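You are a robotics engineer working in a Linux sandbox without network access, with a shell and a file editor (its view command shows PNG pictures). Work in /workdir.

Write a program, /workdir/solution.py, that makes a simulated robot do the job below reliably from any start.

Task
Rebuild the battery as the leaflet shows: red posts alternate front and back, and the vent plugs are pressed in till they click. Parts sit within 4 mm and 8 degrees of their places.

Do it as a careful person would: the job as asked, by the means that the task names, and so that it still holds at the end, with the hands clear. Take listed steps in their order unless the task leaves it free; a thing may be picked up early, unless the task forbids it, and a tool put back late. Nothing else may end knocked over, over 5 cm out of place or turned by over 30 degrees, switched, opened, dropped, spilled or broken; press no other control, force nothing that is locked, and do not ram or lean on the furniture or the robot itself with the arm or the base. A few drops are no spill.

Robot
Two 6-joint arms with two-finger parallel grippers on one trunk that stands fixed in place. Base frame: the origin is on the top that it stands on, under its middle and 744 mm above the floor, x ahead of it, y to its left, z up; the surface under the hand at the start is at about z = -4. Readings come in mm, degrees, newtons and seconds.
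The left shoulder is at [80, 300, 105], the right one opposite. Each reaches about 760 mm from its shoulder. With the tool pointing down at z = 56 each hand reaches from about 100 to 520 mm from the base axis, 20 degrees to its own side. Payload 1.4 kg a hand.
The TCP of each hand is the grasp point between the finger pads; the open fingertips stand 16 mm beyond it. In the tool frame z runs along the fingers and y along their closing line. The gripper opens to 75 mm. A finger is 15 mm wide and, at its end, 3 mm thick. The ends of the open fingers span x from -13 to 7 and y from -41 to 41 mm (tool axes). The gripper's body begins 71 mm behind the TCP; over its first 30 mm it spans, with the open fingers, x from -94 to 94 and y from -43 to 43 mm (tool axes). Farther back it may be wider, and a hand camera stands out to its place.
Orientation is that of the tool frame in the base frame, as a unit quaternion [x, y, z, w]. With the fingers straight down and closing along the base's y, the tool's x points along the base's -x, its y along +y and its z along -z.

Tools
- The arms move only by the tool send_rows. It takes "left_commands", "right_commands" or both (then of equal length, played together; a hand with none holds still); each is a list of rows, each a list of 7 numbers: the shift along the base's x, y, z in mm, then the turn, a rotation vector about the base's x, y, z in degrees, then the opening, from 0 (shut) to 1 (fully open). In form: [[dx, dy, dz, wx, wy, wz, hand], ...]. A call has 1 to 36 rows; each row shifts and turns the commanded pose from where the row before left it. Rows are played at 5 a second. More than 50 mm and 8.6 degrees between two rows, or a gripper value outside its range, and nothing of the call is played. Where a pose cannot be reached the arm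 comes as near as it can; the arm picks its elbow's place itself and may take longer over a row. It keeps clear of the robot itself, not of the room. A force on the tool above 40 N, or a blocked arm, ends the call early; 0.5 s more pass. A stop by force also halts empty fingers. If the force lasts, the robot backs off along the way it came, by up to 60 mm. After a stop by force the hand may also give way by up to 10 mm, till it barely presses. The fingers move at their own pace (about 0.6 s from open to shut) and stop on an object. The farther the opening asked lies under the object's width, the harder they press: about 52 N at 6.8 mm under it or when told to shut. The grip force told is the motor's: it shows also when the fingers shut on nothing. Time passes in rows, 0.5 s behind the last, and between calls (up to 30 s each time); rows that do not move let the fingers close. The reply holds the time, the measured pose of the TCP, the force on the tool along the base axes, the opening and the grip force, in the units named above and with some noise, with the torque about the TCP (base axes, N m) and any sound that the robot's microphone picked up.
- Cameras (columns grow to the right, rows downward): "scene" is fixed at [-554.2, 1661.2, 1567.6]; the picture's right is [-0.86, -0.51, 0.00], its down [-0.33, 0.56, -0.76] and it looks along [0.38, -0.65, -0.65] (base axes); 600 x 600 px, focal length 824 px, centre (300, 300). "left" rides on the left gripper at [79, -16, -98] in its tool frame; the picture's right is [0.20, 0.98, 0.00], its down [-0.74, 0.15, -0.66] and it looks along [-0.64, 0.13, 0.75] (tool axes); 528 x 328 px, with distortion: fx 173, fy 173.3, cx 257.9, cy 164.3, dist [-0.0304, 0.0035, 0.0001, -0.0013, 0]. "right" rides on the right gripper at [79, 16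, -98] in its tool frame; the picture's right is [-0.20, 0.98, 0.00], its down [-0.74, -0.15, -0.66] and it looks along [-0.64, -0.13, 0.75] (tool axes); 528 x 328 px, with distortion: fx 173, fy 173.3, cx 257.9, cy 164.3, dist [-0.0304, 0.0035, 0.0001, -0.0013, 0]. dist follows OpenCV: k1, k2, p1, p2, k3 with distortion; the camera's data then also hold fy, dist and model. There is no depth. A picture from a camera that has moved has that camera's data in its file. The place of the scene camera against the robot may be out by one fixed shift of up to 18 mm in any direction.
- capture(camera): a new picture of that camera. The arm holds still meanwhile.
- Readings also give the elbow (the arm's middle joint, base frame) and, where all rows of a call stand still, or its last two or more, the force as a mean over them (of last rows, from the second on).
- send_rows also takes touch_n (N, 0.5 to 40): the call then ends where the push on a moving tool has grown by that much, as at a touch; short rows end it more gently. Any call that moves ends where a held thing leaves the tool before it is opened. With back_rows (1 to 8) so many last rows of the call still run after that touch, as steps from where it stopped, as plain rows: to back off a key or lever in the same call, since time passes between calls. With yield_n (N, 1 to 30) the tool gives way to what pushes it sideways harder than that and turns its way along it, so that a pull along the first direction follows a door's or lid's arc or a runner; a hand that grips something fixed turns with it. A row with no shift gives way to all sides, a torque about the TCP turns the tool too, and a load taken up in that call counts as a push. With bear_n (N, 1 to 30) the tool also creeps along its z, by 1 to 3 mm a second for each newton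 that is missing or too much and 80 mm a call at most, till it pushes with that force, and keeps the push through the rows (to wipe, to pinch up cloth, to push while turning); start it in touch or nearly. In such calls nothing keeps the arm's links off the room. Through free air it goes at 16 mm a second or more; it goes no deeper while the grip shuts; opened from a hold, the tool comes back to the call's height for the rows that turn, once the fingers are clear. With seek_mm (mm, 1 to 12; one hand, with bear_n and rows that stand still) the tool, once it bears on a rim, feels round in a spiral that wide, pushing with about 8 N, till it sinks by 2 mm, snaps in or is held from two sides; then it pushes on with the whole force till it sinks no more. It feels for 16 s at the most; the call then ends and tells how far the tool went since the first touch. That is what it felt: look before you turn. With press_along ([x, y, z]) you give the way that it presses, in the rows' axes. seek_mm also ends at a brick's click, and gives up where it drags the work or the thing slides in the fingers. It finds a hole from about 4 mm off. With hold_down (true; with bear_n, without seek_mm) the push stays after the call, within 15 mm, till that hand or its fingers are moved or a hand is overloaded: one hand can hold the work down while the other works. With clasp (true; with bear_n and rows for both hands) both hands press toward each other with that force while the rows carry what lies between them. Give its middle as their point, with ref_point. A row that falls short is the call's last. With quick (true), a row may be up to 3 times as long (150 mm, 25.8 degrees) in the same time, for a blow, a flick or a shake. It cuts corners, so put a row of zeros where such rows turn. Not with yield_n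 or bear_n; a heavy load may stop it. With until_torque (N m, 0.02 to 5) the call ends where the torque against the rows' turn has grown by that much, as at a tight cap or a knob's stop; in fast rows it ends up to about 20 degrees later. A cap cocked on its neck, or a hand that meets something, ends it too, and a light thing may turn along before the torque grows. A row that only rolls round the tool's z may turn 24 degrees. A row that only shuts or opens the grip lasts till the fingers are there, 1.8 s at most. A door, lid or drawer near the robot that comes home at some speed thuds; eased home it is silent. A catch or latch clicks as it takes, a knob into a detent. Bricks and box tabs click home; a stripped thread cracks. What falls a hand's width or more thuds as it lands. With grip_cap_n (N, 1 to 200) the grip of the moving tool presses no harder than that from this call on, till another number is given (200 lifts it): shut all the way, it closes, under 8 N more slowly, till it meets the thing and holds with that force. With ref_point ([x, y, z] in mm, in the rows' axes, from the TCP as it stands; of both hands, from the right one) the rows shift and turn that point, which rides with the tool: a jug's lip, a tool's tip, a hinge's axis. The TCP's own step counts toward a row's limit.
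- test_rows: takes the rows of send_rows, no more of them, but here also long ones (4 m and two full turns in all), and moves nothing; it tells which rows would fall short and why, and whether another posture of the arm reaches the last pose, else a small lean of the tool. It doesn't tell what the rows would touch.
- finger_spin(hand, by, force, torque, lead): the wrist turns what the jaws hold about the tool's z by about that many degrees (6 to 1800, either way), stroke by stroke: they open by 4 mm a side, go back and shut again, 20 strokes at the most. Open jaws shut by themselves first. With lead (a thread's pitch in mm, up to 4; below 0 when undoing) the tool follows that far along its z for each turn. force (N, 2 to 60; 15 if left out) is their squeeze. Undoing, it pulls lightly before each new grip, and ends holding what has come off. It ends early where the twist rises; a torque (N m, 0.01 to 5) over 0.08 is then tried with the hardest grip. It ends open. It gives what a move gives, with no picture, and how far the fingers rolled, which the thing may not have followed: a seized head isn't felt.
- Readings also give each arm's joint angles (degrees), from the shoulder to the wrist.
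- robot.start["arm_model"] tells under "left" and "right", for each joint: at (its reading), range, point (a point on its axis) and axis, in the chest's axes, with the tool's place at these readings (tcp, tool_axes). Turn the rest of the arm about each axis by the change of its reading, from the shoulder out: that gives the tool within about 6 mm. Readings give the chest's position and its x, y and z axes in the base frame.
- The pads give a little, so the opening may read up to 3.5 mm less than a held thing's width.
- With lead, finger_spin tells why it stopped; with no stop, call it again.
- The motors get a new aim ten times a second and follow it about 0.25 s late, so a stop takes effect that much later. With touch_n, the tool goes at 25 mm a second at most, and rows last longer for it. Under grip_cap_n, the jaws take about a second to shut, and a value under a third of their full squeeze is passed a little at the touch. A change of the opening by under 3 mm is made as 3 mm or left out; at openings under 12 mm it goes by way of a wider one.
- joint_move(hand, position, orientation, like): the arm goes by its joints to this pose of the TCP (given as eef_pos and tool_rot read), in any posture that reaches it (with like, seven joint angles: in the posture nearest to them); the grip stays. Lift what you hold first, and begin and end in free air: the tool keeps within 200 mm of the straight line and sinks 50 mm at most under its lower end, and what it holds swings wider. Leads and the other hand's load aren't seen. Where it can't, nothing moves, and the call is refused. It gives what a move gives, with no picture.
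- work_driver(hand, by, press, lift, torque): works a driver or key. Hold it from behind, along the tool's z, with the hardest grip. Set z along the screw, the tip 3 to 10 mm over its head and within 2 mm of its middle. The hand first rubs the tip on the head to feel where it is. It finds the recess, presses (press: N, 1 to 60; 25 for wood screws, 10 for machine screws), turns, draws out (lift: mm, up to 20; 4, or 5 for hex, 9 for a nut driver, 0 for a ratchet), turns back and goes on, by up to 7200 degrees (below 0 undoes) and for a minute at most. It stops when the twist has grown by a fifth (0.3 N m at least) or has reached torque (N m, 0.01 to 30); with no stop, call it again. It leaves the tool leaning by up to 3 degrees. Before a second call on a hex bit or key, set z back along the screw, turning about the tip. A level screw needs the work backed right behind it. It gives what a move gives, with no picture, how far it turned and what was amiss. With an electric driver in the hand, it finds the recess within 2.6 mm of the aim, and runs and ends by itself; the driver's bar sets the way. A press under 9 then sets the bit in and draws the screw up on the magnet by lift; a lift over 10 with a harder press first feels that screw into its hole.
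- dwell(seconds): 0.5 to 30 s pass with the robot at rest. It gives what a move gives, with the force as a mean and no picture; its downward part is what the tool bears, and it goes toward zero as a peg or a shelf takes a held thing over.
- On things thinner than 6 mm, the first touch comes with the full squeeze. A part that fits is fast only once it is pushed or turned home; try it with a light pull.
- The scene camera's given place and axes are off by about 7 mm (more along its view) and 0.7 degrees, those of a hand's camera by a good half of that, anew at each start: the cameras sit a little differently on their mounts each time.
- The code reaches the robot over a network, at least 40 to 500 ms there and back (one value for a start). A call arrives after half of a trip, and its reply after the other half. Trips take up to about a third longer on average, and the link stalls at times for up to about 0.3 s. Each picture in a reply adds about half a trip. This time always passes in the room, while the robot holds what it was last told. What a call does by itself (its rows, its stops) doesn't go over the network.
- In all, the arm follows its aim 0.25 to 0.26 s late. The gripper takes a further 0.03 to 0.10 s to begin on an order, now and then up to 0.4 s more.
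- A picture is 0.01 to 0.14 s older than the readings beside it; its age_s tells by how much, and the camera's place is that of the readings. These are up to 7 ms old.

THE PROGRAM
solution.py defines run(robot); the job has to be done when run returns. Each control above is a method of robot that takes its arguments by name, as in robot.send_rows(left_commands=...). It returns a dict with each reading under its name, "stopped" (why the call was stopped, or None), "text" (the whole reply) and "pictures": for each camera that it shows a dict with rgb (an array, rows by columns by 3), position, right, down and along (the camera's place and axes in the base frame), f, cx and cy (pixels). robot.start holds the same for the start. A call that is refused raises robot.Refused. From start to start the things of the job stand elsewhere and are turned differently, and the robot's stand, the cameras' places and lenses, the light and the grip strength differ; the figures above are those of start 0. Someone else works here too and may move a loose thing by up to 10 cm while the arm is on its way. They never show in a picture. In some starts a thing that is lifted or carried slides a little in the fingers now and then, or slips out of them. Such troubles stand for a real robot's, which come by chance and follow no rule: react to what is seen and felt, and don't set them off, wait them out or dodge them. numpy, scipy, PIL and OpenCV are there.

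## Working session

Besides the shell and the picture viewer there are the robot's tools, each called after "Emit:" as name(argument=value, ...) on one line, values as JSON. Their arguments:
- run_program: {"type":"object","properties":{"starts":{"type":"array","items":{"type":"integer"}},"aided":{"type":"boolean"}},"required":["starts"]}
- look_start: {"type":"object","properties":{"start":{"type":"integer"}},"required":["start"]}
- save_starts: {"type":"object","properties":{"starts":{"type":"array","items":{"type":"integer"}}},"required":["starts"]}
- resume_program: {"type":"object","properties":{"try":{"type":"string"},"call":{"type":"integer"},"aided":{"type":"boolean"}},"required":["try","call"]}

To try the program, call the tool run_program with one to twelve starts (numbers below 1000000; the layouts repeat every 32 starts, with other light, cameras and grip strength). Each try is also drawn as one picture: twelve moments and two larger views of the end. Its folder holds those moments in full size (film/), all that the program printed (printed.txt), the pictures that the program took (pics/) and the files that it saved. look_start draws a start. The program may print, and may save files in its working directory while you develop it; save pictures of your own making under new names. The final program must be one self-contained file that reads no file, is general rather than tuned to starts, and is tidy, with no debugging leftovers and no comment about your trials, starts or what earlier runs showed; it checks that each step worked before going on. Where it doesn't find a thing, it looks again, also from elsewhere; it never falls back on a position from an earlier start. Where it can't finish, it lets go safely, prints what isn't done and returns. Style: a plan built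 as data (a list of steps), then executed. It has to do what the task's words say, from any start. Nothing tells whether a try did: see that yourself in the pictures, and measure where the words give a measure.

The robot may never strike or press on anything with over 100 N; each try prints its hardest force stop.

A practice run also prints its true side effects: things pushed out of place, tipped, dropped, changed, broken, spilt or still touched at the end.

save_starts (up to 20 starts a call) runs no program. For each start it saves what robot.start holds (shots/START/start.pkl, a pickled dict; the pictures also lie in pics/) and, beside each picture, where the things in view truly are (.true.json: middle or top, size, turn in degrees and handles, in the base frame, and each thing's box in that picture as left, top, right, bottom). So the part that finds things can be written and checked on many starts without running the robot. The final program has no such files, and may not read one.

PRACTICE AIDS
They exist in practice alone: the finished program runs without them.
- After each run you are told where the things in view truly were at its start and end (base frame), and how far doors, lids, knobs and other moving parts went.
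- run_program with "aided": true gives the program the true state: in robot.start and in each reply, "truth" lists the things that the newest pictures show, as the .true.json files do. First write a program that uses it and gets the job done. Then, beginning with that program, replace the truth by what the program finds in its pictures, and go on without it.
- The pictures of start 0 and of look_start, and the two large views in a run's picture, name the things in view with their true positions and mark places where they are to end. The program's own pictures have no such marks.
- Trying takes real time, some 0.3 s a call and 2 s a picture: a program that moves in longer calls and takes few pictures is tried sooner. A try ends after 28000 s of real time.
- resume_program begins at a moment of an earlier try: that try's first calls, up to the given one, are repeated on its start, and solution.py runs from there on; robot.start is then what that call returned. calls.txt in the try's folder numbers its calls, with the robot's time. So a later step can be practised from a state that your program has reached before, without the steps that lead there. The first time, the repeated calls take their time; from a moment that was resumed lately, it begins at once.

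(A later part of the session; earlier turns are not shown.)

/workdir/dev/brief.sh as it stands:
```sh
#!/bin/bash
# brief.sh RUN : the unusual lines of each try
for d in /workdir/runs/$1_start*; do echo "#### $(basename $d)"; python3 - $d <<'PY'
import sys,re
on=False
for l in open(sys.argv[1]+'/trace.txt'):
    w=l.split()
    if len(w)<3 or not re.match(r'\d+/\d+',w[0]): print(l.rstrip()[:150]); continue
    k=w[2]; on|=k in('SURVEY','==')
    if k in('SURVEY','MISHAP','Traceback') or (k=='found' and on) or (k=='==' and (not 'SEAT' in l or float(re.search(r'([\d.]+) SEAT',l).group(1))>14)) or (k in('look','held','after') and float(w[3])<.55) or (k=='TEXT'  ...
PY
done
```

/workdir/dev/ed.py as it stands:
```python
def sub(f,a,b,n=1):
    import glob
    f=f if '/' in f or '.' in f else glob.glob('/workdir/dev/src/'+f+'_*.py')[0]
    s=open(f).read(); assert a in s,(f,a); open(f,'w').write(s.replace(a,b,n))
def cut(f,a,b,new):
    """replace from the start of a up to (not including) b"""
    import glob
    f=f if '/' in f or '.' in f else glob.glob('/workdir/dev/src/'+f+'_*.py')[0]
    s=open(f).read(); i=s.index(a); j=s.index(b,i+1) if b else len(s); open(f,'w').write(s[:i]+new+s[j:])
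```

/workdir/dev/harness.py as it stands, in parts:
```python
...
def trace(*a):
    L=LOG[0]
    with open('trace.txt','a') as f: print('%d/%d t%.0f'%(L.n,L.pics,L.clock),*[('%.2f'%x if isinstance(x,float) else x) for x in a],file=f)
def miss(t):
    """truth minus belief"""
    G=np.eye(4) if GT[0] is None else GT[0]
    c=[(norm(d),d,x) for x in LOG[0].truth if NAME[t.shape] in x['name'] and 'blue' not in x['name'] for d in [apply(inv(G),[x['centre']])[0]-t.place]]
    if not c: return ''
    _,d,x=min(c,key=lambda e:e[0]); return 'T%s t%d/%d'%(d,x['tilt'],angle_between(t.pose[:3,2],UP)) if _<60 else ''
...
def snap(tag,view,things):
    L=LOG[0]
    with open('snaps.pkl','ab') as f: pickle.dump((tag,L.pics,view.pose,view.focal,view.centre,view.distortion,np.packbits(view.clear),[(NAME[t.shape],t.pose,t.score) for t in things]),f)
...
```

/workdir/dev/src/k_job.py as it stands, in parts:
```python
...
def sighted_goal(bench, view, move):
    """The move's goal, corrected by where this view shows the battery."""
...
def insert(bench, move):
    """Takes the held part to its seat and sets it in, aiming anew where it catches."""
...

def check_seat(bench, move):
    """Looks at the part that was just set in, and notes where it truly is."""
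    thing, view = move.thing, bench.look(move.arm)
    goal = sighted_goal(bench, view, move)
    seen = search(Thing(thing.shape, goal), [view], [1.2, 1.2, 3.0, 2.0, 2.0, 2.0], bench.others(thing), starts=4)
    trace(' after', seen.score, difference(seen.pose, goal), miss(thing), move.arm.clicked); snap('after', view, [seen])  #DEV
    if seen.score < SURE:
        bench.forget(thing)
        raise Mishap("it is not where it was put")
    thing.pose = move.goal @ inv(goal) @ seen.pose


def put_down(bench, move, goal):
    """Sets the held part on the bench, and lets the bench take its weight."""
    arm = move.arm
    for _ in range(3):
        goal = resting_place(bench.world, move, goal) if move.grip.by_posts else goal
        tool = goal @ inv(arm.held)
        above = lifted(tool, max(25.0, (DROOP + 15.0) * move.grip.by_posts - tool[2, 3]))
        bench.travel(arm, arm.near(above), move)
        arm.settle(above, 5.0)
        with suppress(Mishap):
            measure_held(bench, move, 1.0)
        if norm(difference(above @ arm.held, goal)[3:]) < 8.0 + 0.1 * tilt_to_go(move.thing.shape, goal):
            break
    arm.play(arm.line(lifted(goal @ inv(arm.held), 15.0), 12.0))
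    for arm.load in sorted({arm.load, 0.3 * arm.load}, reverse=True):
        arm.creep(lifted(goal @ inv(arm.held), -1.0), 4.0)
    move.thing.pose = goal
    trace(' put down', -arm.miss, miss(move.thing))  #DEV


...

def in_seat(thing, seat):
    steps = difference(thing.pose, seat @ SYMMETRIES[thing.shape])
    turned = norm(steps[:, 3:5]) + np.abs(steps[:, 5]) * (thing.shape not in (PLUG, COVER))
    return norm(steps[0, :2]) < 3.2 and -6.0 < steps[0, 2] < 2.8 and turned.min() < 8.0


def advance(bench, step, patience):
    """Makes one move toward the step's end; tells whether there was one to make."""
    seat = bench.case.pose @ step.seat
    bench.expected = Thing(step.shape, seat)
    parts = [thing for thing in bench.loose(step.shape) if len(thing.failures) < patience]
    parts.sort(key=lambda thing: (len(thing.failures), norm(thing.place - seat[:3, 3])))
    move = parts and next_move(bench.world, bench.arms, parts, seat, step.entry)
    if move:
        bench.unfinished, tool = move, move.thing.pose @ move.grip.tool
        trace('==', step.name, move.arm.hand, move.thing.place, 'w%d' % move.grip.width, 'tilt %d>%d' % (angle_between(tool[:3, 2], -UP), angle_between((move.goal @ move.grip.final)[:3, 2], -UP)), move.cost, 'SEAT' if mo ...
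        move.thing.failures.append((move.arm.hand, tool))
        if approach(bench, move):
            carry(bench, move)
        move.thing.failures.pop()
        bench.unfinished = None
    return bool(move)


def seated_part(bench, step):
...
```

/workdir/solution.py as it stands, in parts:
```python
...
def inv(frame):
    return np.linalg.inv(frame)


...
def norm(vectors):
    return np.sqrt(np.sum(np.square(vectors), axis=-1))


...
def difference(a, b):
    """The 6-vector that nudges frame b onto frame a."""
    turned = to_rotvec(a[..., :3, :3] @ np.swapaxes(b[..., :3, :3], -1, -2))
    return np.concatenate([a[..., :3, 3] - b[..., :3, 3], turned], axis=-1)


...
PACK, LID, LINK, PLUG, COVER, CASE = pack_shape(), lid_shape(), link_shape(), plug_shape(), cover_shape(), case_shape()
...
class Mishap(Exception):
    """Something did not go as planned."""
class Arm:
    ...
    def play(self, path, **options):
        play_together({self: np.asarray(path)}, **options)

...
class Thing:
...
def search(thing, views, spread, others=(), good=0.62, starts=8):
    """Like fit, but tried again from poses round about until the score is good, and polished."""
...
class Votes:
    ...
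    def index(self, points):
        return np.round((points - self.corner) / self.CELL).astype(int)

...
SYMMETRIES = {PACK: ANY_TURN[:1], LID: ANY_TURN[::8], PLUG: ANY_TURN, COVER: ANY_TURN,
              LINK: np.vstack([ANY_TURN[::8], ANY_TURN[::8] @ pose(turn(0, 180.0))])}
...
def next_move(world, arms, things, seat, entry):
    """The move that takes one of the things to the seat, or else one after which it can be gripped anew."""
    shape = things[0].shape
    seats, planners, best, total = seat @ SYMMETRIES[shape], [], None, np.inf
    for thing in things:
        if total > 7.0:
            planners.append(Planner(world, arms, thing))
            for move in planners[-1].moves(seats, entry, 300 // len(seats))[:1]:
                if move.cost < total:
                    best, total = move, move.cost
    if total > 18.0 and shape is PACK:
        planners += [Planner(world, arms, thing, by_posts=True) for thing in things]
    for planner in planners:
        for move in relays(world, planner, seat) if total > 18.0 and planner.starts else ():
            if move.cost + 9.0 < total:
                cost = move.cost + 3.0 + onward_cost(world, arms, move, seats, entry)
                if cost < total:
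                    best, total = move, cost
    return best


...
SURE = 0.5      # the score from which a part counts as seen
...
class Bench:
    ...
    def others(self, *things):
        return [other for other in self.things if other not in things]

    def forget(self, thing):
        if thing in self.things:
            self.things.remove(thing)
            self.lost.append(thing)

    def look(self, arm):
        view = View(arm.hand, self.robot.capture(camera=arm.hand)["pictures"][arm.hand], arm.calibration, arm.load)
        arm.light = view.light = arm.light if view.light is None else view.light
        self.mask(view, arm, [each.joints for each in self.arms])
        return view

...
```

```bash
cd /workdir/dev; cat > e5.py <<'EOF'
from ed import *
sub('h','if total > 18.0 and planner.starts else','if total > 12.0 and planner.starts else')
cut('k','def check_seat','def put_down','''def in_seat(thing, seat):
    steps = difference(thing.pose, seat @ SYMMETRIES[thing.shape])
    turned = norm(steps[:, 3:5]) + np.abs(steps[:, 5]) * (thing.shape not in (PLUG, COVER))
    return norm(steps[0, :2]) < 3.2 and -6.0 < steps[0, 2] < 2.8 and turned.min() < 8.0


def check_seat(bench, move):
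    """Looks at the part that was just set in, and notes where it truly is; a tight one needs time to sink."""
    thing = move.thing
    for _ in range(3):
        view = bench.look(move.arm)
        goal = sighted_goal(bench, view, move)
        seen = search(Thing(thing.shape, goal), [view], [1.2, 1.2, 3.0, 2.0, 2.0, 2.0], bench.others(thing), starts=4)
        trace(' after', seen.score, difference(seen.pose, goal), miss(thing), move.arm.clicked); snap('after', view, [seen])  #DEV
        thing.pose = move.goal @ inv(goal) @ seen.pose
        if seen.score > SURE and in_seat(thing, move.goal):
            return
        move.arm.play([move.arm.aim] * 12)
    if seen.score < SURE:
        bench.forget(thing)
        raise Mishap("it is not where it was put")


''')
s=open('src/k_job.py').read(); i=s.rindex('def in_seat'); j=s.index('def advance'); open('src/k_job.py','w').write(s[:i]+s[j:])
EOF
python3 e5.py; cat src/*.py harness.py x6.py > ../solution.py; python3 -c "import sys; sys.path.insert(0,'/workdir'); import solution"; grep -c "def in_seat" ../solution.py
```

```text
1
```

Emit:
run_program(starts=[9,10,12,14,15,18], aided=true)

```text
start 9: the program ran to its end; ended at 1148 s after 546 calls; force stops 0; side effects: none; picture: runs/023_start9/film.png
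truly, at the start (base frame, mm): lead plate pack middle [168.0, 515.0, 53.0], turned 130.0 degrees; lead plate pack middle [421.0, 470.0, 53.0], turned -49.0 degrees; lead plate pack middle [227.0, 714.0, 58.0], turned 80.0 degrees; lead plate pack middle [536.0, 697.0, 53.0], turned -132.0 degrees; lead plate pack middle [545.0, 614.0, 53.0], turned -117.0 degrees; lead plate pack middle [166.0, 409.0, 53.0], turned 83.0 degrees; battery lid middle [421.0, 5.0, 23.0], turned 112.0 degrees; lead link middle [227.0, 360.0, 4.0], turned -103.0 degrees; lead link middle [417.0, 161.0, 10.0], turned 28.0 degrees; lead link middle [254.0, 32.0, 10.0], turned 156.0 degrees; lead link middle [420.0, 291.0, 4.0], turned -2.0 degrees; plus terminal cover middle [131.0, 123.0, 10.0], turned 129.0 degrees; vent plug middle [420.0, 237.0, 9.0], turned -101.0 degrees; vent plug middle [328.0, 148.0, 17.0], turned 85.0 degrees; vent plug middle [325.0, 108.0, 17.0], turned 85.0 degrees; vent plug middle [317.0, 28.0, 17.0], turned 85.0 degrees
truly, at the end (base frame, mm): lead plate pack middle [318.0, 356.0, 59.0], turned 85.0 degrees; lead plate pack middle [326.0, 442.0, 59.0], turned -95.0 degrees; lead plate pack middle [321.0, 385.0, 59.0], turned -95.0 degrees; lead plate pack middle [314.0, 299.0, 59.0], turned 85.0 degrees; lead plate pack middle [316.0, 328.0, 59.0], turned -95.0 degrees; lead plate pack middle [324.0, 414.0, 59.0], turned 84.0 degrees; battery lid middle [319.0, 370.0, 96.0], turned -95.0 degrees; lead link middle [340.0, 310.0, 104.0], turned -96.0 degrees; lead link middle [292.0, 344.0, 104.0], turned 85.0 degrees; lead link middle [297.0, 402.0, 104.0], turned 85.0 degrees; lead link middle [344.0, 369.0, 104.0], turned -94.0 degrees; lead link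 middle [349.0, 425.0, 104.0], turned 85.0 degrees; plus terminal cover middle [300.0, 444.0, 110.0], turned 78.0 degrees; vent plug middle [326.0, 443.0, 110.0], turned -84.0 degrees; vent plug middle [323.0, 414.0, 110.0], turned 101.0 degrees; vent plug middle [320.0, 385.0, 110.0], turned 34.0 degrees
link of cells 3 and 4: the fingers don't get round it
left 0 cpu 108 MB 330

start 10: the program ran to its end; ended at 1118 s after 615 calls; force stops 0; side effects: none; picture: runs/023_start10/film.png
truly, at the start (base frame, mm): lead plate pack middle [510.0, 354.0, 48.0], turned 105.0 degrees; lead plate pack middle [309.0, 600.0, 48.0], turned -13.0 degrees; lead plate pack middle [174.0, 387.0, 48.0], turned 78.0 degrees; lead plate pack middle [261.0, 349.0, 48.0], turned -1.0 degrees; lead plate pack middle [375.0, 397.0, 48.0], turned 93.0 degrees; lead plate pack middle [471.0, 237.0, 48.0], turned 38.0 degrees; battery lid middle [430.0, -34.0, 19.0], turned -101.0 degrees; lead link middle [159.0, 194.0, -1.0], turned 95.0 degrees; lead link middle [139.0, 24.0, -1.0], turned -112.0 degrees; lead link middle [219.0, 228.0, -1.0], turned 75.0 degrees; lead link middle [411.0, 119.0, 2.0], turned -99.0 degrees; lead link middle [147.0, -73.0, -1.0], turned -39.0 degrees; plus terminal cover middle [601.0, -61.0, 4.0], turned -43.0 degrees; vent plug middle [369.0, 143.0, 4.0], turned 115.0 degrees; vent plug middle [349.0, 43.0, 12.0], turned 79.0 degrees; vent plug middle [342.0, 3.0, 12.0], turned 79.0 degrees
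truly, at the end (base frame, mm): lead plate pack middle [354.0, 221.0, 54.0], turned -100.0 degrees; lead plate pack middle [365.0, 277.0, 54.0], turned -101.0 degrees; lead plate pack middle [349.0, 192.0, 54.0], turned 79.0 degrees; lead plate pack middle [375.0, 335.0, 54.0], turned -102.0 degrees; lead plate pack middle [370.0, 306.0, 54.0], turned 79.0 degrees; lead plate pack middle [358.0, 249.0, 54.0], turned 80.0 degrees; battery lid middle [361.0, 263.0, 91.0], turned -101.0 degrees; lead link middle [386.0, 259.0, 99.0], turned 78.0 degrees; lead link middle [331.0, 240.0, 99.0], turned -101.0 degrees; lead link middle [342.0, 297.0, 99.0], turned -101.0 degrees; lead link middle [397.0, 316.0, 99.0], turned -99.0 degrees; lead link middle [375.0, 202.0, 99.0], turned 79.0 degrees; plus terminal cover middle [349.0, 339.0, 104.0], turned -143.0 degrees; vent plug middle [353.0, 220.0, 105.0], turned -27.0 degrees; vent plug middle [375.0, 334.0, 105.0], turned -22.0 degrees; vent plug middle [369.0, 306.0, 105.0], turned 159.0 degrees
vent plug of cell 1: it doesn't go in
left 0 cpu 117 MB 345

start 12: the program ran to its end; ended at 462 s after 262 calls; force stops 0; side effects: none; picture: runs/023_start12/film.png
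truly, at the start (base frame, mm): lead plate pack middle [183.0, 211.0, 54.0], turned 98.0 degrees; lead plate pack middle [532.0, 383.0, 54.0], turned -179.0 degrees; lead plate pack middle [449.0, 208.0, 54.0], turned -27.0 degrees; lead plate pack middle [190.0, 311.0, 54.0], turned -75.0 degrees; lead plate pack middle [436.0, 86.0, 54.0], turned -161.0 degrees; battery lid middle [423.0, -178.0, 25.0], turned -94.0 degrees; lead link middle [131.0, 35.0, 5.0], turned 154.0 degrees; lead link middle [226.0, -217.0, 11.0], turned 177.0 degrees; lead link middle [436.0, 11.0, 5.0], turned 142.0 degrees; lead link middle [200.0, 83.0, 5.0], turned -89.0 degrees; lead link middle [110.0, -64.0, 5.0], turned 50.0 degrees; plus terminal cover middle [263.0, -74.0, 16.0], turned 136.0 degrees; vent plug middle [333.0, -6.0, 10.0], turned 5.0 degrees; vent plug middle [333.0, -112.0, 18.0], turned 86.0 degrees; vent plug middle [330.0, -152.0, 18.0], turned 86.0 degrees; vent plug middle [328.0, -192.0, 18.0], turned 86.0 degrees
truly, at the end (base frame, mm): lead plate pack middle [321.0, 152.0, 60.0], turned 86.0 degrees; lead plate pack middle [195.0, 181.0, 54.0], turned 90.0 degrees; lead plate pack middle [322.0, 181.0, 60.0], turned -94.0 degrees; lead plate pack middle [318.0, 96.0, 60.0], turned 86.0 degrees; lead plate pack middle [314.0, 66.0, 60.0], turned -94.0 degrees; lead plate pack middle [319.0, 124.0, 60.0], turned -94.0 degrees; battery lid middle [423.0, -178.0, 25.0], turned -94.0 degrees; lead link middle [131.0, 35.0, 5.0], turned 154.0 degrees; lead link middle [226.0, -217.0, 11.0], turned 177.0 degrees; lead link middle [436.0, 11.0, 5.0], turned 142.0 degrees; lead link middle [200.0, 83.0, 5.0], turned -89.0 degrees; lead link middle [110.0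, -64.0, 5.0], turned 50.0 degrees; plus terminal cover middle [263.0, -74.0, 16.0], turned 136.0 degrees; vent plug middle [333.0, -6.0, 10.0], turned 5.0 degrees; vent plug middle [333.0, -112.0, 18.0], turned 86.0 degrees; vent plug middle [330.0, -152.0, 18.0], turned 86.0 degrees
left 14 cpu 100 MB 339

start 14: the program ran to its end; ended at 1804 s after 1050 calls; force stops 0; side effects: none; picture: runs/023_start14/film.png
truly, at the start (base frame, mm): lead plate pack middle [369.0, 538.0, 48.0], turned 90.0 degrees; lead plate pack middle [412.0, 450.0, 48.0], turned 94.0 degrees; lead plate pack middle [98.0, 39.0, 48.0], turned -126.0 degrees; lead plate pack middle [250.0, 293.0, 56.0], turned -165.0 degrees; lead plate pack middle [-8.0, 173.0, 48.0], turned 129.0 degrees; lead plate pack middle [385.0, 127.0, 48.0], turned 140.0 degrees; battery lid middle [448.0, -116.0, 19.0], turned -75.0 degrees; lead link middle [112.0, -45.0, -1.0], turned 110.0 degrees; lead link middle [192.0, -24.0, -1.0], turned -171.0 degrees; lead link middle [187.0, -182.0, -1.0], turned -171.0 degrees; lead link middle [268.0, -264.0, 3.0], turned 7.0 degrees; lead link middle [88.0, -127.0, -1.0], turned 3.0 degrees; plus terminal cover middle [529.0, -64.0, 4.0], turned -100.0 degrees; vent plug middle [332.0, -44.0, 12.0], turned 105.0 degrees; vent plug middle [342.0, -83.0, 12.0], turned 105.0 degrees; vent plug middle [352.0, -121.0, 12.0], turned 105.0 degrees
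truly, at the end (base frame, mm): lead plate pack middle [261.0, 107.0, 54.0], turned 105.0 degrees; lead plate pack middle [276.0, 52.0, 54.0], turned 105.0 degrees; lead plate pack middle [252.0, 135.0, 54.0], turned -75.0 degrees; lead plate pack middle [237.0, 192.0, 54.0], turned -75.0 degrees; lead plate pack middle [269.0, 81.0, 54.0], turned -74.0 degrees; lead plate pack middle [245.0, 164.0, 54.0], turned 105.0 degrees; battery lid middle [256.0, 123.0, 91.0], turned -75.0 degrees; lead link middle [224.0, 143.0, 99.0], turned -76.0 degrees; lead link middle [264.0, 184.0, 99.0], turned -74.0 degrees; lead link middle [240.0, 87.0, 99.0], turned -74.0 degrees; lead link middle [296.0, 72.0, 99.0], turned -77.0 degrees; lead link middle [280.0, 127.0, 99.0], turned -73.0 degrees; plus terminal cover middle [529.0, -64.0, 4.0], turned -100.0 degrees; vent plug middle [237.0, 193.0, 105.0], turned 165.0 degrees; vent plug middle [338.0, -92.0, 16.0], turned -164.0 degrees; vent plug middle [267.0, 81.0, 105.0], turned 119.0 degrees
vent plug of cell 2: it doesn't go in
vent plug of cell 2: the hand is held up above it
vent plug of cell 5: the hand is held up above it
vent plug of cell 5: the hand is held up above it
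vent plug of cell 5: it is not where it was
vent plug of cell 6: it doesn't go in
vent plug of cell 6: the fingers did not close on it
vent plug of cell 6: it is not where it was
vent plug of cell 6: it is not where it was
left 2 cpu 181 MB 372

start 15: the program ran to its end; ended at 1112 s after 626 calls; force stops 0; side effects: none; picture: runs/023_start15/film.png
truly, at the start (base frame, mm): lead plate pack middle [426.0, -3.0, 50.0], turned 174.0 degrees; lead plate pack middle [169.0, -44.0, 50.0], turned 92.0 degrees; lead plate pack middle [435.0, 325.0, 7.0], turned -166.0 degrees; lead plate pack middle [370.0, -18.0, 50.0], turned 15.0 degrees; lead plate pack middle [295.0, 38.0, 50.0], turned -73.0 degrees; lead plate pack middle [424.0, -105.0, 50.0], turned 81.0 degrees; battery lid middle [224.0, -355.0, 12.0], turned 11.0 degrees; lead link middle [528.0, -417.0, 4.0], turned 167.0 degrees; lead link middle [216.0, -111.0, 0.0], turned 122.0 degrees; lead link middle [168.0, -111.0, 0.0], turned -51.0 degrees; lead link middle [382.0, -277.0, 6.0], turned -171.0 degrees; lead link middle [259.0, -526.0, 3.0], turned -111.0 degrees; plus terminal cover middle [623.0, -210.0, 6.0], turned 10.0 degrees; vent plug middle [331.0, -280.0, 13.0], turned 102.0 degrees; vent plug middle [340.0, -319.0, 13.0], turned 102.0 degrees; vent plug middle [348.0, -358.0, 13.0], turned 102.0 degrees
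truly, at the end (base frame, mm): lead plate pack middle [322.0, -114.0, 56.0], turned 104.0 degrees; lead plate pack middle [314.0, -87.0, 56.0], turned -76.0 degrees; lead plate pack middle [335.0, -172.0, 56.0], turned 104.0 degrees; lead plate pack middle [328.0, -142.0, 56.0], turned -76.0 degrees; lead plate pack middle [308.0, -57.0, 56.0], turned 104.0 degrees; battery lid middle [318.0, -101.0, 93.0], turned 104.0 degrees; lead link middle [356.0, -151.0, 100.0], turned -76.0 degrees; lead link middle [329.0, -38.0, 100.0], turned -76.0 degrees; lead link middle [287.0, -78.0, 100.0], turned 103.0 degrees; lead link middle [342.0, -95.0, 100.0], turned 104.0 degrees; lead link middle [301.0, -134.0, 100.0], turned -76.0 degrees; plus terminal cover middle [277.0, -35.0, 106.0], turned 24.0 degrees; vent plug middle [300.0, -30.0, 106.0], turned 116.0 degrees; vent plug middle [307.0, -59.0, 106.0], turned 26.0 degrees; vent plug middle [314.0, -87.0, 106.0], turned 26.0 degrees; vent plug middle [321.0, -115.0, 106.0], turned 26.0 degrees
link of cells 4 and 5: stopped in row 6 (right hand): the held thing left the tool
link of cells 5 and 6: stopped in row 5 (right hand): the held thing left the tool
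vent plug of cell 5: it doesn't go in
left 0 cpu 115 MB 341

start 18: the program ran to its end; ended at 2125 s after 1372 calls; force stops 0; side effects: none; picture: runs/023_start18/film.png
truly, at the start (base frame, mm): lead plate pack middle [36.0, 544.0, 50.0], turned 127.0 degrees; lead plate pack middle [235.0, 695.0, 58.0], turned -88.0 degrees; lead plate pack middle [150.0, 448.0, 50.0], turned -44.0 degrees; lead plate pack middle [501.0, 728.0, 50.0], turned -9.0 degrees; lead plate pack middle [466.0, 615.0, 7.0], turned -2.0 degrees; lead plate pack middle [165.0, 528.0, 50.0], turned 73.0 degrees; battery lid middle [483.0, 122.0, 18.0], turned -155.0 degrees; lead link middle [397.0, 367.0, 0.0], turned 19.0 degrees; lead link middle [380.0, 282.0, 6.0], turned 113.0 degrees; lead link middle [445.0, 250.0, 6.0], turned -95.0 degrees; lead link middle [176.0, 302.0, 0.0], turned 40.0 degrees; lead link middle [71.0, 171.0, 0.0], turned 53.0 degrees; plus terminal cover middle [104.0, 110.0, 6.0], turned 160.0 degrees; vent plug middle [380.0, 422.0, 5.0], turned 31.0 degrees; vent plug middle [332.0, 215.0, 13.0], turned 93.0 degrees; vent plug middle [334.0, 175.0, 13.0], turned 93.0 degrees
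truly, at the end (base frame, mm): lead plate pack middle [285.0, 475.0, 55.0], turned 93.0 degrees; lead plate pack middle [287.0, 447.0, 55.0], turned -87.0 degrees; lead plate pack middle [289.0, 417.0, 55.0], turned 93.0 degrees; lead plate pack middle [290.0, 390.0, 55.0], turned -87.0 degrees; lead plate pack middle [293.0, 360.0, 55.0], turned 93.0 degrees; lead plate pack middle [284.0, 504.0, 55.0], turned -87.0 degrees; battery lid middle [288.0, 433.0, 93.0], turned -87.0 degrees; lead link middle [309.0, 491.0, 100.0], turned 94.0 degrees; lead link middle [261.0, 460.0, 100.0], turned 93.0 degrees; lead link middle [313.0, 433.0, 100.0], turned -86.0 degrees; lead link middle [265.0, 402.0, 100.0], turned 93.0 degrees; lead link middle [316.0, 376.0, 100.0], turned 93.0 degrees; plus terminal cover middle [259.0, 503.0, 106.0], turned 163.0 degrees; vent plug middle [284.0, 505.0, 106.0], turned 125.0 degrees; vent plug middle [286.0, 476.0, 106.0], turned 7.0 degrees; vent plug middle [287.0, 447.0, 106.0], turned -173.0 degrees
plate pack of cell 6: stopped in row 8 (right hand): the held thing left the tool
plate pack of cell 6: the arm fell short
plate pack of cell 6: the arm fell short
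plate pack of cell 6: the arm fell short
plate pack of cell 6: stopped in row 5 (right hand): the held thing left the tool
link of cells 3 and 4: the fingers don't get round it
link of cells 3 and 4: stopped in row 5 (left hand): the held thing left the tool
link of cells 4 and 5: the arm fell short
link of cells 4 and 5: the arm fell short
link of cells 4 and 5: the arm fell short
link of cells 4 and 5: the arm fell short
link of cells 5 and 6: the arm fell short
link of cells 5 and 6: the arm fell short
link of cells 5 and 6: the arm fell short
link of cells 5 and 6: the arm fell short
link of cells 5 and 6: the arm fell short
left 0 cpu 216 MB 362
```

```bash
cd /workdir/dev; ./brief.sh 023
```

```text
#### 023_start10
97/64 t73 SURVEY 20 matched 17 rms [0.3 0.5 0.5] cpu 86 low [] 
124/70 t157 held 0.54 [-0.5 0.3 -0.8 0.5 -0.3 -0.0] T[-0.3 -1.2 -0.6] t1/0 23.70 
172/80 t246 == pack 5 left [506.7 352.0 54.8] w23 tilt 10>10 1.05 relay part 0>0 
213/89 t320 held 0.54 [-1.6 0.8 0.9 0.6 -0.1 0.2] T[-2.5 -0.4 1.0] t0/0 23.70 
362/115 t614 MISHAP it doesn't go in 
366/116 t621 held 0.19 [-0.6 -3.6 0.8 0.3 -4.7 -2.6] T[ 2.5 -0.0 1.0] t2/4 16.30 
506/129 t886 == vent plug of cell 6 right [ 306.6 -178.9 12.1] w17 tilt 22>42 5.39 relay part 180>115 
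550/145 t965 found plug [151.3 39.1 8.4] 86.95 0.74 
574/147 t1024 == plus terminal cover right [596.0 -62.5 11.0] w17 tilt 45>45 7.76 relay part 0>0 
#### 023_start12
97/64 t78 SURVEY 20 matched 18 rms [0.4 0.6 0.5] cpu 81 low [] 
156/76 t226 == pack 4 left [183.6 310.9 55.3] w23 tilt 10>10 2.01 relay part 0>0 
209/87 t329 == pack 6 left [525.6 383.9 55.3] w59 tilt 20>19 6.99 posts part 0>0 
211/88 t333 == pack 6 left [520.2 389.0 58.3] w23 tilt 20>19 4.08 relay part 0>0 
213/89 t338 == pack 6 left [526.9 384.5 56.7] w59 tilt 20>19 6.16 posts part 0>0 
215/90 t344 == pack 6 left [520.0 388.8 59.1] w23 tilt 30>29 7.67 relay part 0>0 
217/91 t350 == pack 6 left [526.6 385.6 57.2] w59 tilt 20>19 6.16 posts part 0>0 
219/92 t356 == pack 6 left [519.9 389.1 58.9] w23 tilt 30>29 7.69 relay part 0>0 
221/93 t361 == pack 6 left [526.6 385.3 57.6] w59 tilt 19>19 6.16 posts part 0>0 
223/94 t367 == pack 6 left [520.0 388.9 58.8] w23 tilt 30>29 7.68 relay part 0>0 
225/95 t372 == pack 6 left [526.7 385.9 57.6] w59 tilt 20>19 6.17 posts part 0>0 
227/96 t378 == pack 6 left [519.9 388.4 59.0] w23 tilt 30>29 7.68 relay part 0>0 
229/97 t383 == pack 6 left [526.8 385.8 57.2] w59 tilt 20>19 6.16 posts part 0>0 
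231/98 t389 == pack 6 left [520.0 389.2 58.8] w23 tilt 30>29 7.67 relay part 0>0 
233/99 t394 == pack 6 left [526.7 385.1 57.0] w59 tilt 20>19 6.16 posts part 0>0 
235/100 t400 == pack 6 left [519.7 388.8 59.3] w23 tilt 30>29 7.65 relay part 0>0 
237/101 t406 == pack 6 left [526.0 386.1 57.7] w59 tilt 20>19 6.16 posts part 0>0 
239/102 t412 == pack 6 left [520.1 389.1 59.0] w23 tilt 30>29 7.75 relay part 0>0 
241/103 t417 == pack 6 left [526.9 385.0 57.6] w59 tilt 20>19 6.18 posts part 0>0 
243/104 t423 == pack 6 left [519.9 388.8 59.0] w59 tilt 19>19 6.47 posts part 0>0 
#### 023_start14
97/64 t66 SURVEY 20 matched 16 rms [0.6 0.7 0.2] cpu 81 low [] 
176/80 t246 == pack 5 left [-13.9 175.7 54.8] w23 tilt 14>14 5.01 relay part 0>0 
262/97 t428 held 0.54 [-0.7 1.2 0.8 -0.2 -1.0 -0.2] T[-0.7 -1.0 1.1] t0/0 43.80 
396/118 t700 MISHAP it doesn't go in 
409/120 t725 MISHAP the hand is held up above it 
523/143 t970 MISHAP the hand is held up above it 
562/158 t1047 MISHAP the hand is held up above it 
596/173 t1113 look 0.47 [ 2.6 1.6 -0.5 8.7 -8.5 -0.9] T[-1.1 -3.4 2.8] t80/12 
596/173 t1113 MISHAP it is not where it was 
706/194 t1305 MISHAP it doesn't go in 
821/260 t1426 MISHAP the fingers did not close on it 
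862/278 t1511 == vent plug of cell 6 left [333.0 -91.0 20.8] w17 tilt 22>29 8.66 relay part 142>90 
864/279 t1520 look 0.49 [-4.2 0.2 0.8 -7.2 -3.8 -5.0] T[ 2.1 -0.0 1.1] t90/144 
864/279 t1520 MISHAP it is not where it was 
994/357 t1654 == vent plug of cell 6 left [329.9 -87.9 25.1] w17 tilt 42>14 14.16 relay part 147>90 
999/358 t1691 look 0.38 [ 0.3 0.8 0.0 1.7 -4.9 -3.8] T[ 0.7 -3.8 -2.4] t90/143 
999/358 t1691 MISHAP it is not where it was 
1030/372 t1742 == vent plug of cell 6 left [329.5 -88.3 25.2] w17 tilt 31>29 15.87 relay part 151>90 
1034/373 t1763 look 0.49 [ 0.2 0.0 -0.3 -3.8 17.5 8.0] T[ 1.2 -2.6 -2.2] t90/159 
#### 023_start15
97/64 t70 SURVEY 20 matched 16 rms [0.5 0.6 0.5] cpu 81 low [('pack', np.float64(0.56))] 
174/80 t248 == pack 5 right [365.1 -20.3 55.1] w59 tilt 9>10 5.84 posts part 0>0 
209/87 t312 == pack 6 left [432.8 321.1 11.0] w9 tilt 0>0 31.36 posts part 90>90 
327/110 t566 MISHAP stopped in row 6 (right hand): the held thing left the tool 
361/124 t611 found link [ 333.2 -451.4 10.4] 0.10 0.79 T[-0.4 -0.8 0.9] t0/0 
387/128 t669 MISHAP stopped in row 5 (right hand): the held thing left the tool 
545/158 t954 MISHAP it doesn't go in 
572/161 t1005 == vent plug of cell 6 right [ 331.7 -503.5 14.9] w17 tilt 45>45 14.16 SEAT part 90>0 
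#### 023_start18
97/64 t66 SURVEY 20 matched 16 rms [0.5 0.5 0.3] cpu 82 low [] 
153/76 t200 == pack 4 left [149.2 448.0 55.2] w23 tilt 0>0 1.92 relay part 0>0 
187/83 t263 == pack 5 left [501.7 725.7 55.7] w23 tilt 49>50 9.25 relay part 0>0 
220/90 t321 == pack 6 left [467.5 613.4 12.2] w59 tilt 40>40 15.82 posts part 89>90 
237/93 t355 == pack 6 right [150.0 -40.0 11.4] w59 tilt 40>50 13.54 posts part 90>0 
240/94 t369 look 0.54 [-5.0 -3.5 -1.2 0.5 -0.4 -0.3] T[ 1.2 -4.2 2.3] t90/90 
240/94 t369 == pack 6 right [145.0 -43.5 10.2] w59 tilt 19>70 16.70 posts part 89>0 
249/96 t386 MISHAP stopped in row 8 (right hand): the held thing left the tool 
281/110 t431 found pack [ 110.2 -145.9 11.7] 91.50 0.67 T[ 0.4 -0.5 0.7] t90/91 
281/110 t431 == pack 6 right [ 110.2 -145.9 11.7] w9 tilt 29>59 20.37 posts part 89>0 
290/112 t452 TEXT right hand out of reach, approached as far as the arm can: row 6 (row 6: the arm would meet the robot's body; short by 4.0 mm and 3.0 degrees) 
290/112 t452 MISHAP the arm fell short 
293/112 t455 TEXT right hand out of reach, approached as far as the arm can: row 2 (row 2: the arm would meet the robot's body; short by 11.0 mm and 7.0 degrees) 
293/112 t455 MISHAP the arm fell short 
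295/112 t457 TEXT right hand out of reach, approached as far as the arm can: row 1 (row 1: the arm would meet the robot's body; short by 6.0 mm and 1.0 degrees) 
295/112 t457 TEXT heard: thud 
295/112 t457 MISHAP the arm fell short 
330/126 t509 found pack [ 116.0 -139.7 11.5] 92.06 0.68 T[ 0.6 -0.8 1.0] t90/92 
330/126 t509 == pack 6 right [ 116.0 -139.7 11.5] w59 tilt 20>70 16.02 posts part 90>0 
340/128 t537 MISHAP stopped in row 5 (right hand): the held thing left the tool 
374/142 t585 found pack [ 48.9 -86.4 32.6] 65.48 0.63 T[ 1.0 -0.7 -0.2] t65/65 
374/142 t585 == pack 6 left [ 48.9 -86.4 32.6] w9 tilt 20>45 16.77 posts part 65>0 
400/147 t646 held 0.54 [ 0.2 0.6 -1.0 -0.3 -0.9 -0.2] T[-1.7 -0.0 -0.1] t1/0 23.70 
470/160 t778 MISHAP the fingers don't get round it 
510/175 t842 MISHAP stopped in row 5 (left hand): the held thing left the tool 
563/192 t934 == link of cells 4 and 5 left [ 68.9 171.4 5.5] w16 tilt 29>29 14.58 SEAT part 0>0 
564/192 t938 TEXT left hand out of reach, approached as far as the arm can: row 14 (row 14: the arm would meet the robot's body; short by 6.0 mm and 0.0 degrees) 
564/192 t938 MISHAP the arm fell short 
598/206 t990 == link of cells 4 and 5 left [ 69.2 171.2 5.2] w16 tilt 14>0 17.07 SEAT part 0>0 
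602/207 t1006 TEXT left hand out of reach, approached as far as the arm can: row 1 (row 1: the arm would meet the robot's body; short by 6.0 mm and 0.0 degrees) 
602/207 t1006 MISHAP the arm fell short 
636/221 t1050 == link of cells 4 and 5 right [ 69.0 171.2 5.3] w16 tilt 14>0 14.35 relay part 0>0 
640/222 t1062 TEXT right hand out of reach, approached as far as the arm can: row 3 (row 3: the arm would meet the robot's body; short by 11.0 mm and 2.0 degrees) 
640/222 t1062 MISHAP the arm fell short 
674/236 t1108 found link [ 94.0 219.9 13.0] 93.52 0.35 T[-25.4 -48.1 -7.6] t0/93 
674/236 t1108 == link of cells 4 and 5 left [ 69.1 171.3 5.7] w16 tilt 30>29 25.53 SEAT part 0>0 
679/237 t1131 TEXT left hand out of reach, approached as far as the arm can: row 1 (row 1: the arm would meet the robot's body; short by 16.0 mm and 0.0 degrees) 
679/237 t1131 MISHAP the arm fell short 
713/251 t1183 found link [ 92.9 212.4 10.6] 93.33 0.35 T[-24.4 -40.6 -5.1] t0/93 
713/251 t1183 == link of cells 4 and 5 left [174.6 302.8 5.8] w16 tilt 19>19 26.49 SEAT part 0>0 
827/318 t1292 found link [ 16.8 -302.2 6.8] 4.54 0.35 
827/318 t1292 == link of cells 5 and 6 left [ 69.5 171.5 5.6] w16 tilt 14>0 27.68 SEAT part 0>0 
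832/319 t1321 TEXT left hand out of reach, approached as far as the arm can: row 2 (row 2: the arm would meet the robot's body; short by 5.0 mm and 2.0 degrees) 
832/319 t1321 MISHAP the arm fell short 
866/333 t1363 found link [ 99.6 340.3 17.3] 107.09 0.43 
866/333 t1363 == link of cells 5 and 6 right [ 69.3 171.4 5.8] w16 tilt 14>0 23.10 relay part 0>0 
870/334 t1378 TEXT right hand out of reach, approached as far as the arm can: row 3 (row 3: the arm would meet the robot's body; short by 7.0 mm and 2.0 degrees) 
870/334 t1378 MISHAP the arm fell short 
905/348 t1430 found link [ 96.3 212.2 7.9] 79.92 0.35 T[-27.8 -40.4 -2.4] t0/79 
1003/412 t1512 found link [ 17.2 -305.9 4.2] 3.76 0.33 
1003/412 t1512 == link of cells 5 and 6 left [ 69.5 171.5 6.1] w16 tilt 29>29 36.27 SEAT part 0>0 
1007/412 t1549 TEXT left hand out of reach, approached as far as the arm can: row 16 (row 16: the arm would meet the robot's body; short by 4.0 mm and 0.0 degrees) 
1007/412 t1549 MISHAP the arm fell short 
1040/426 t1600 found link [ 92.3 242.1 8.4] 2.55 0.32 
1040/426 t1600 == link of cells 5 and 6 left [ 69.1 171.4 5.8] w16 tilt 14>0 38.57 SEAT part 0>0 
1044/427 t1619 TEXT left hand out of reach, approached as far as the arm can: row 2 (row 2: the arm would meet the robot's body; short by 4.0 mm and 2.0 degrees) 
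1044/427 t1619 MISHAP the arm fell short 
1078/441 t1668 found link [ 94.3 275.1 10.8] 94.22 0.39 
1176/505 t1750 found link [ 16.9 -306.3 5.9] 0.52 0.35 
1176/505 t1750 == link of cells 5 and 6 right [ 69.3 171.3 5.7] w16 tilt 14>0 34.08 relay part 0>0 
1180/506 t1777 TEXT right hand out of reach, approached as far as the arm can: row 3 (row 3: the arm would meet the robot's body; short by 8.0 mm and 2.0 degrees) 
1180/506 t1777 MISHAP the arm fell short 
1214/520 t1820 found link [ 92.4 212.6 9.5] 94.41 0.38 T[-23.9 -40.8 -4.0] t0/94 
1214/520 t1820 == link of cells 5 and 6 left [ 69.1 171.4 5.5] w16 tilt 14>0 46.74 SEAT part 0>0 
#### 023_start9
97/64 t106 SURVEY 20 matched 19 rms [0.4 0.5 0.6] cpu 82 low [] 
177/80 t320 == pack 5 left [546.0 614.4 55.1] w23 tilt 40>40 6.42 relay part 0>0 
215/87 t413 == pack 6 left [536.9 697.0 55.0] w59 tilt 49>50 12.73 posts part 0>0 
314/105 t643 MISHAP the fingers don't get round it 
```

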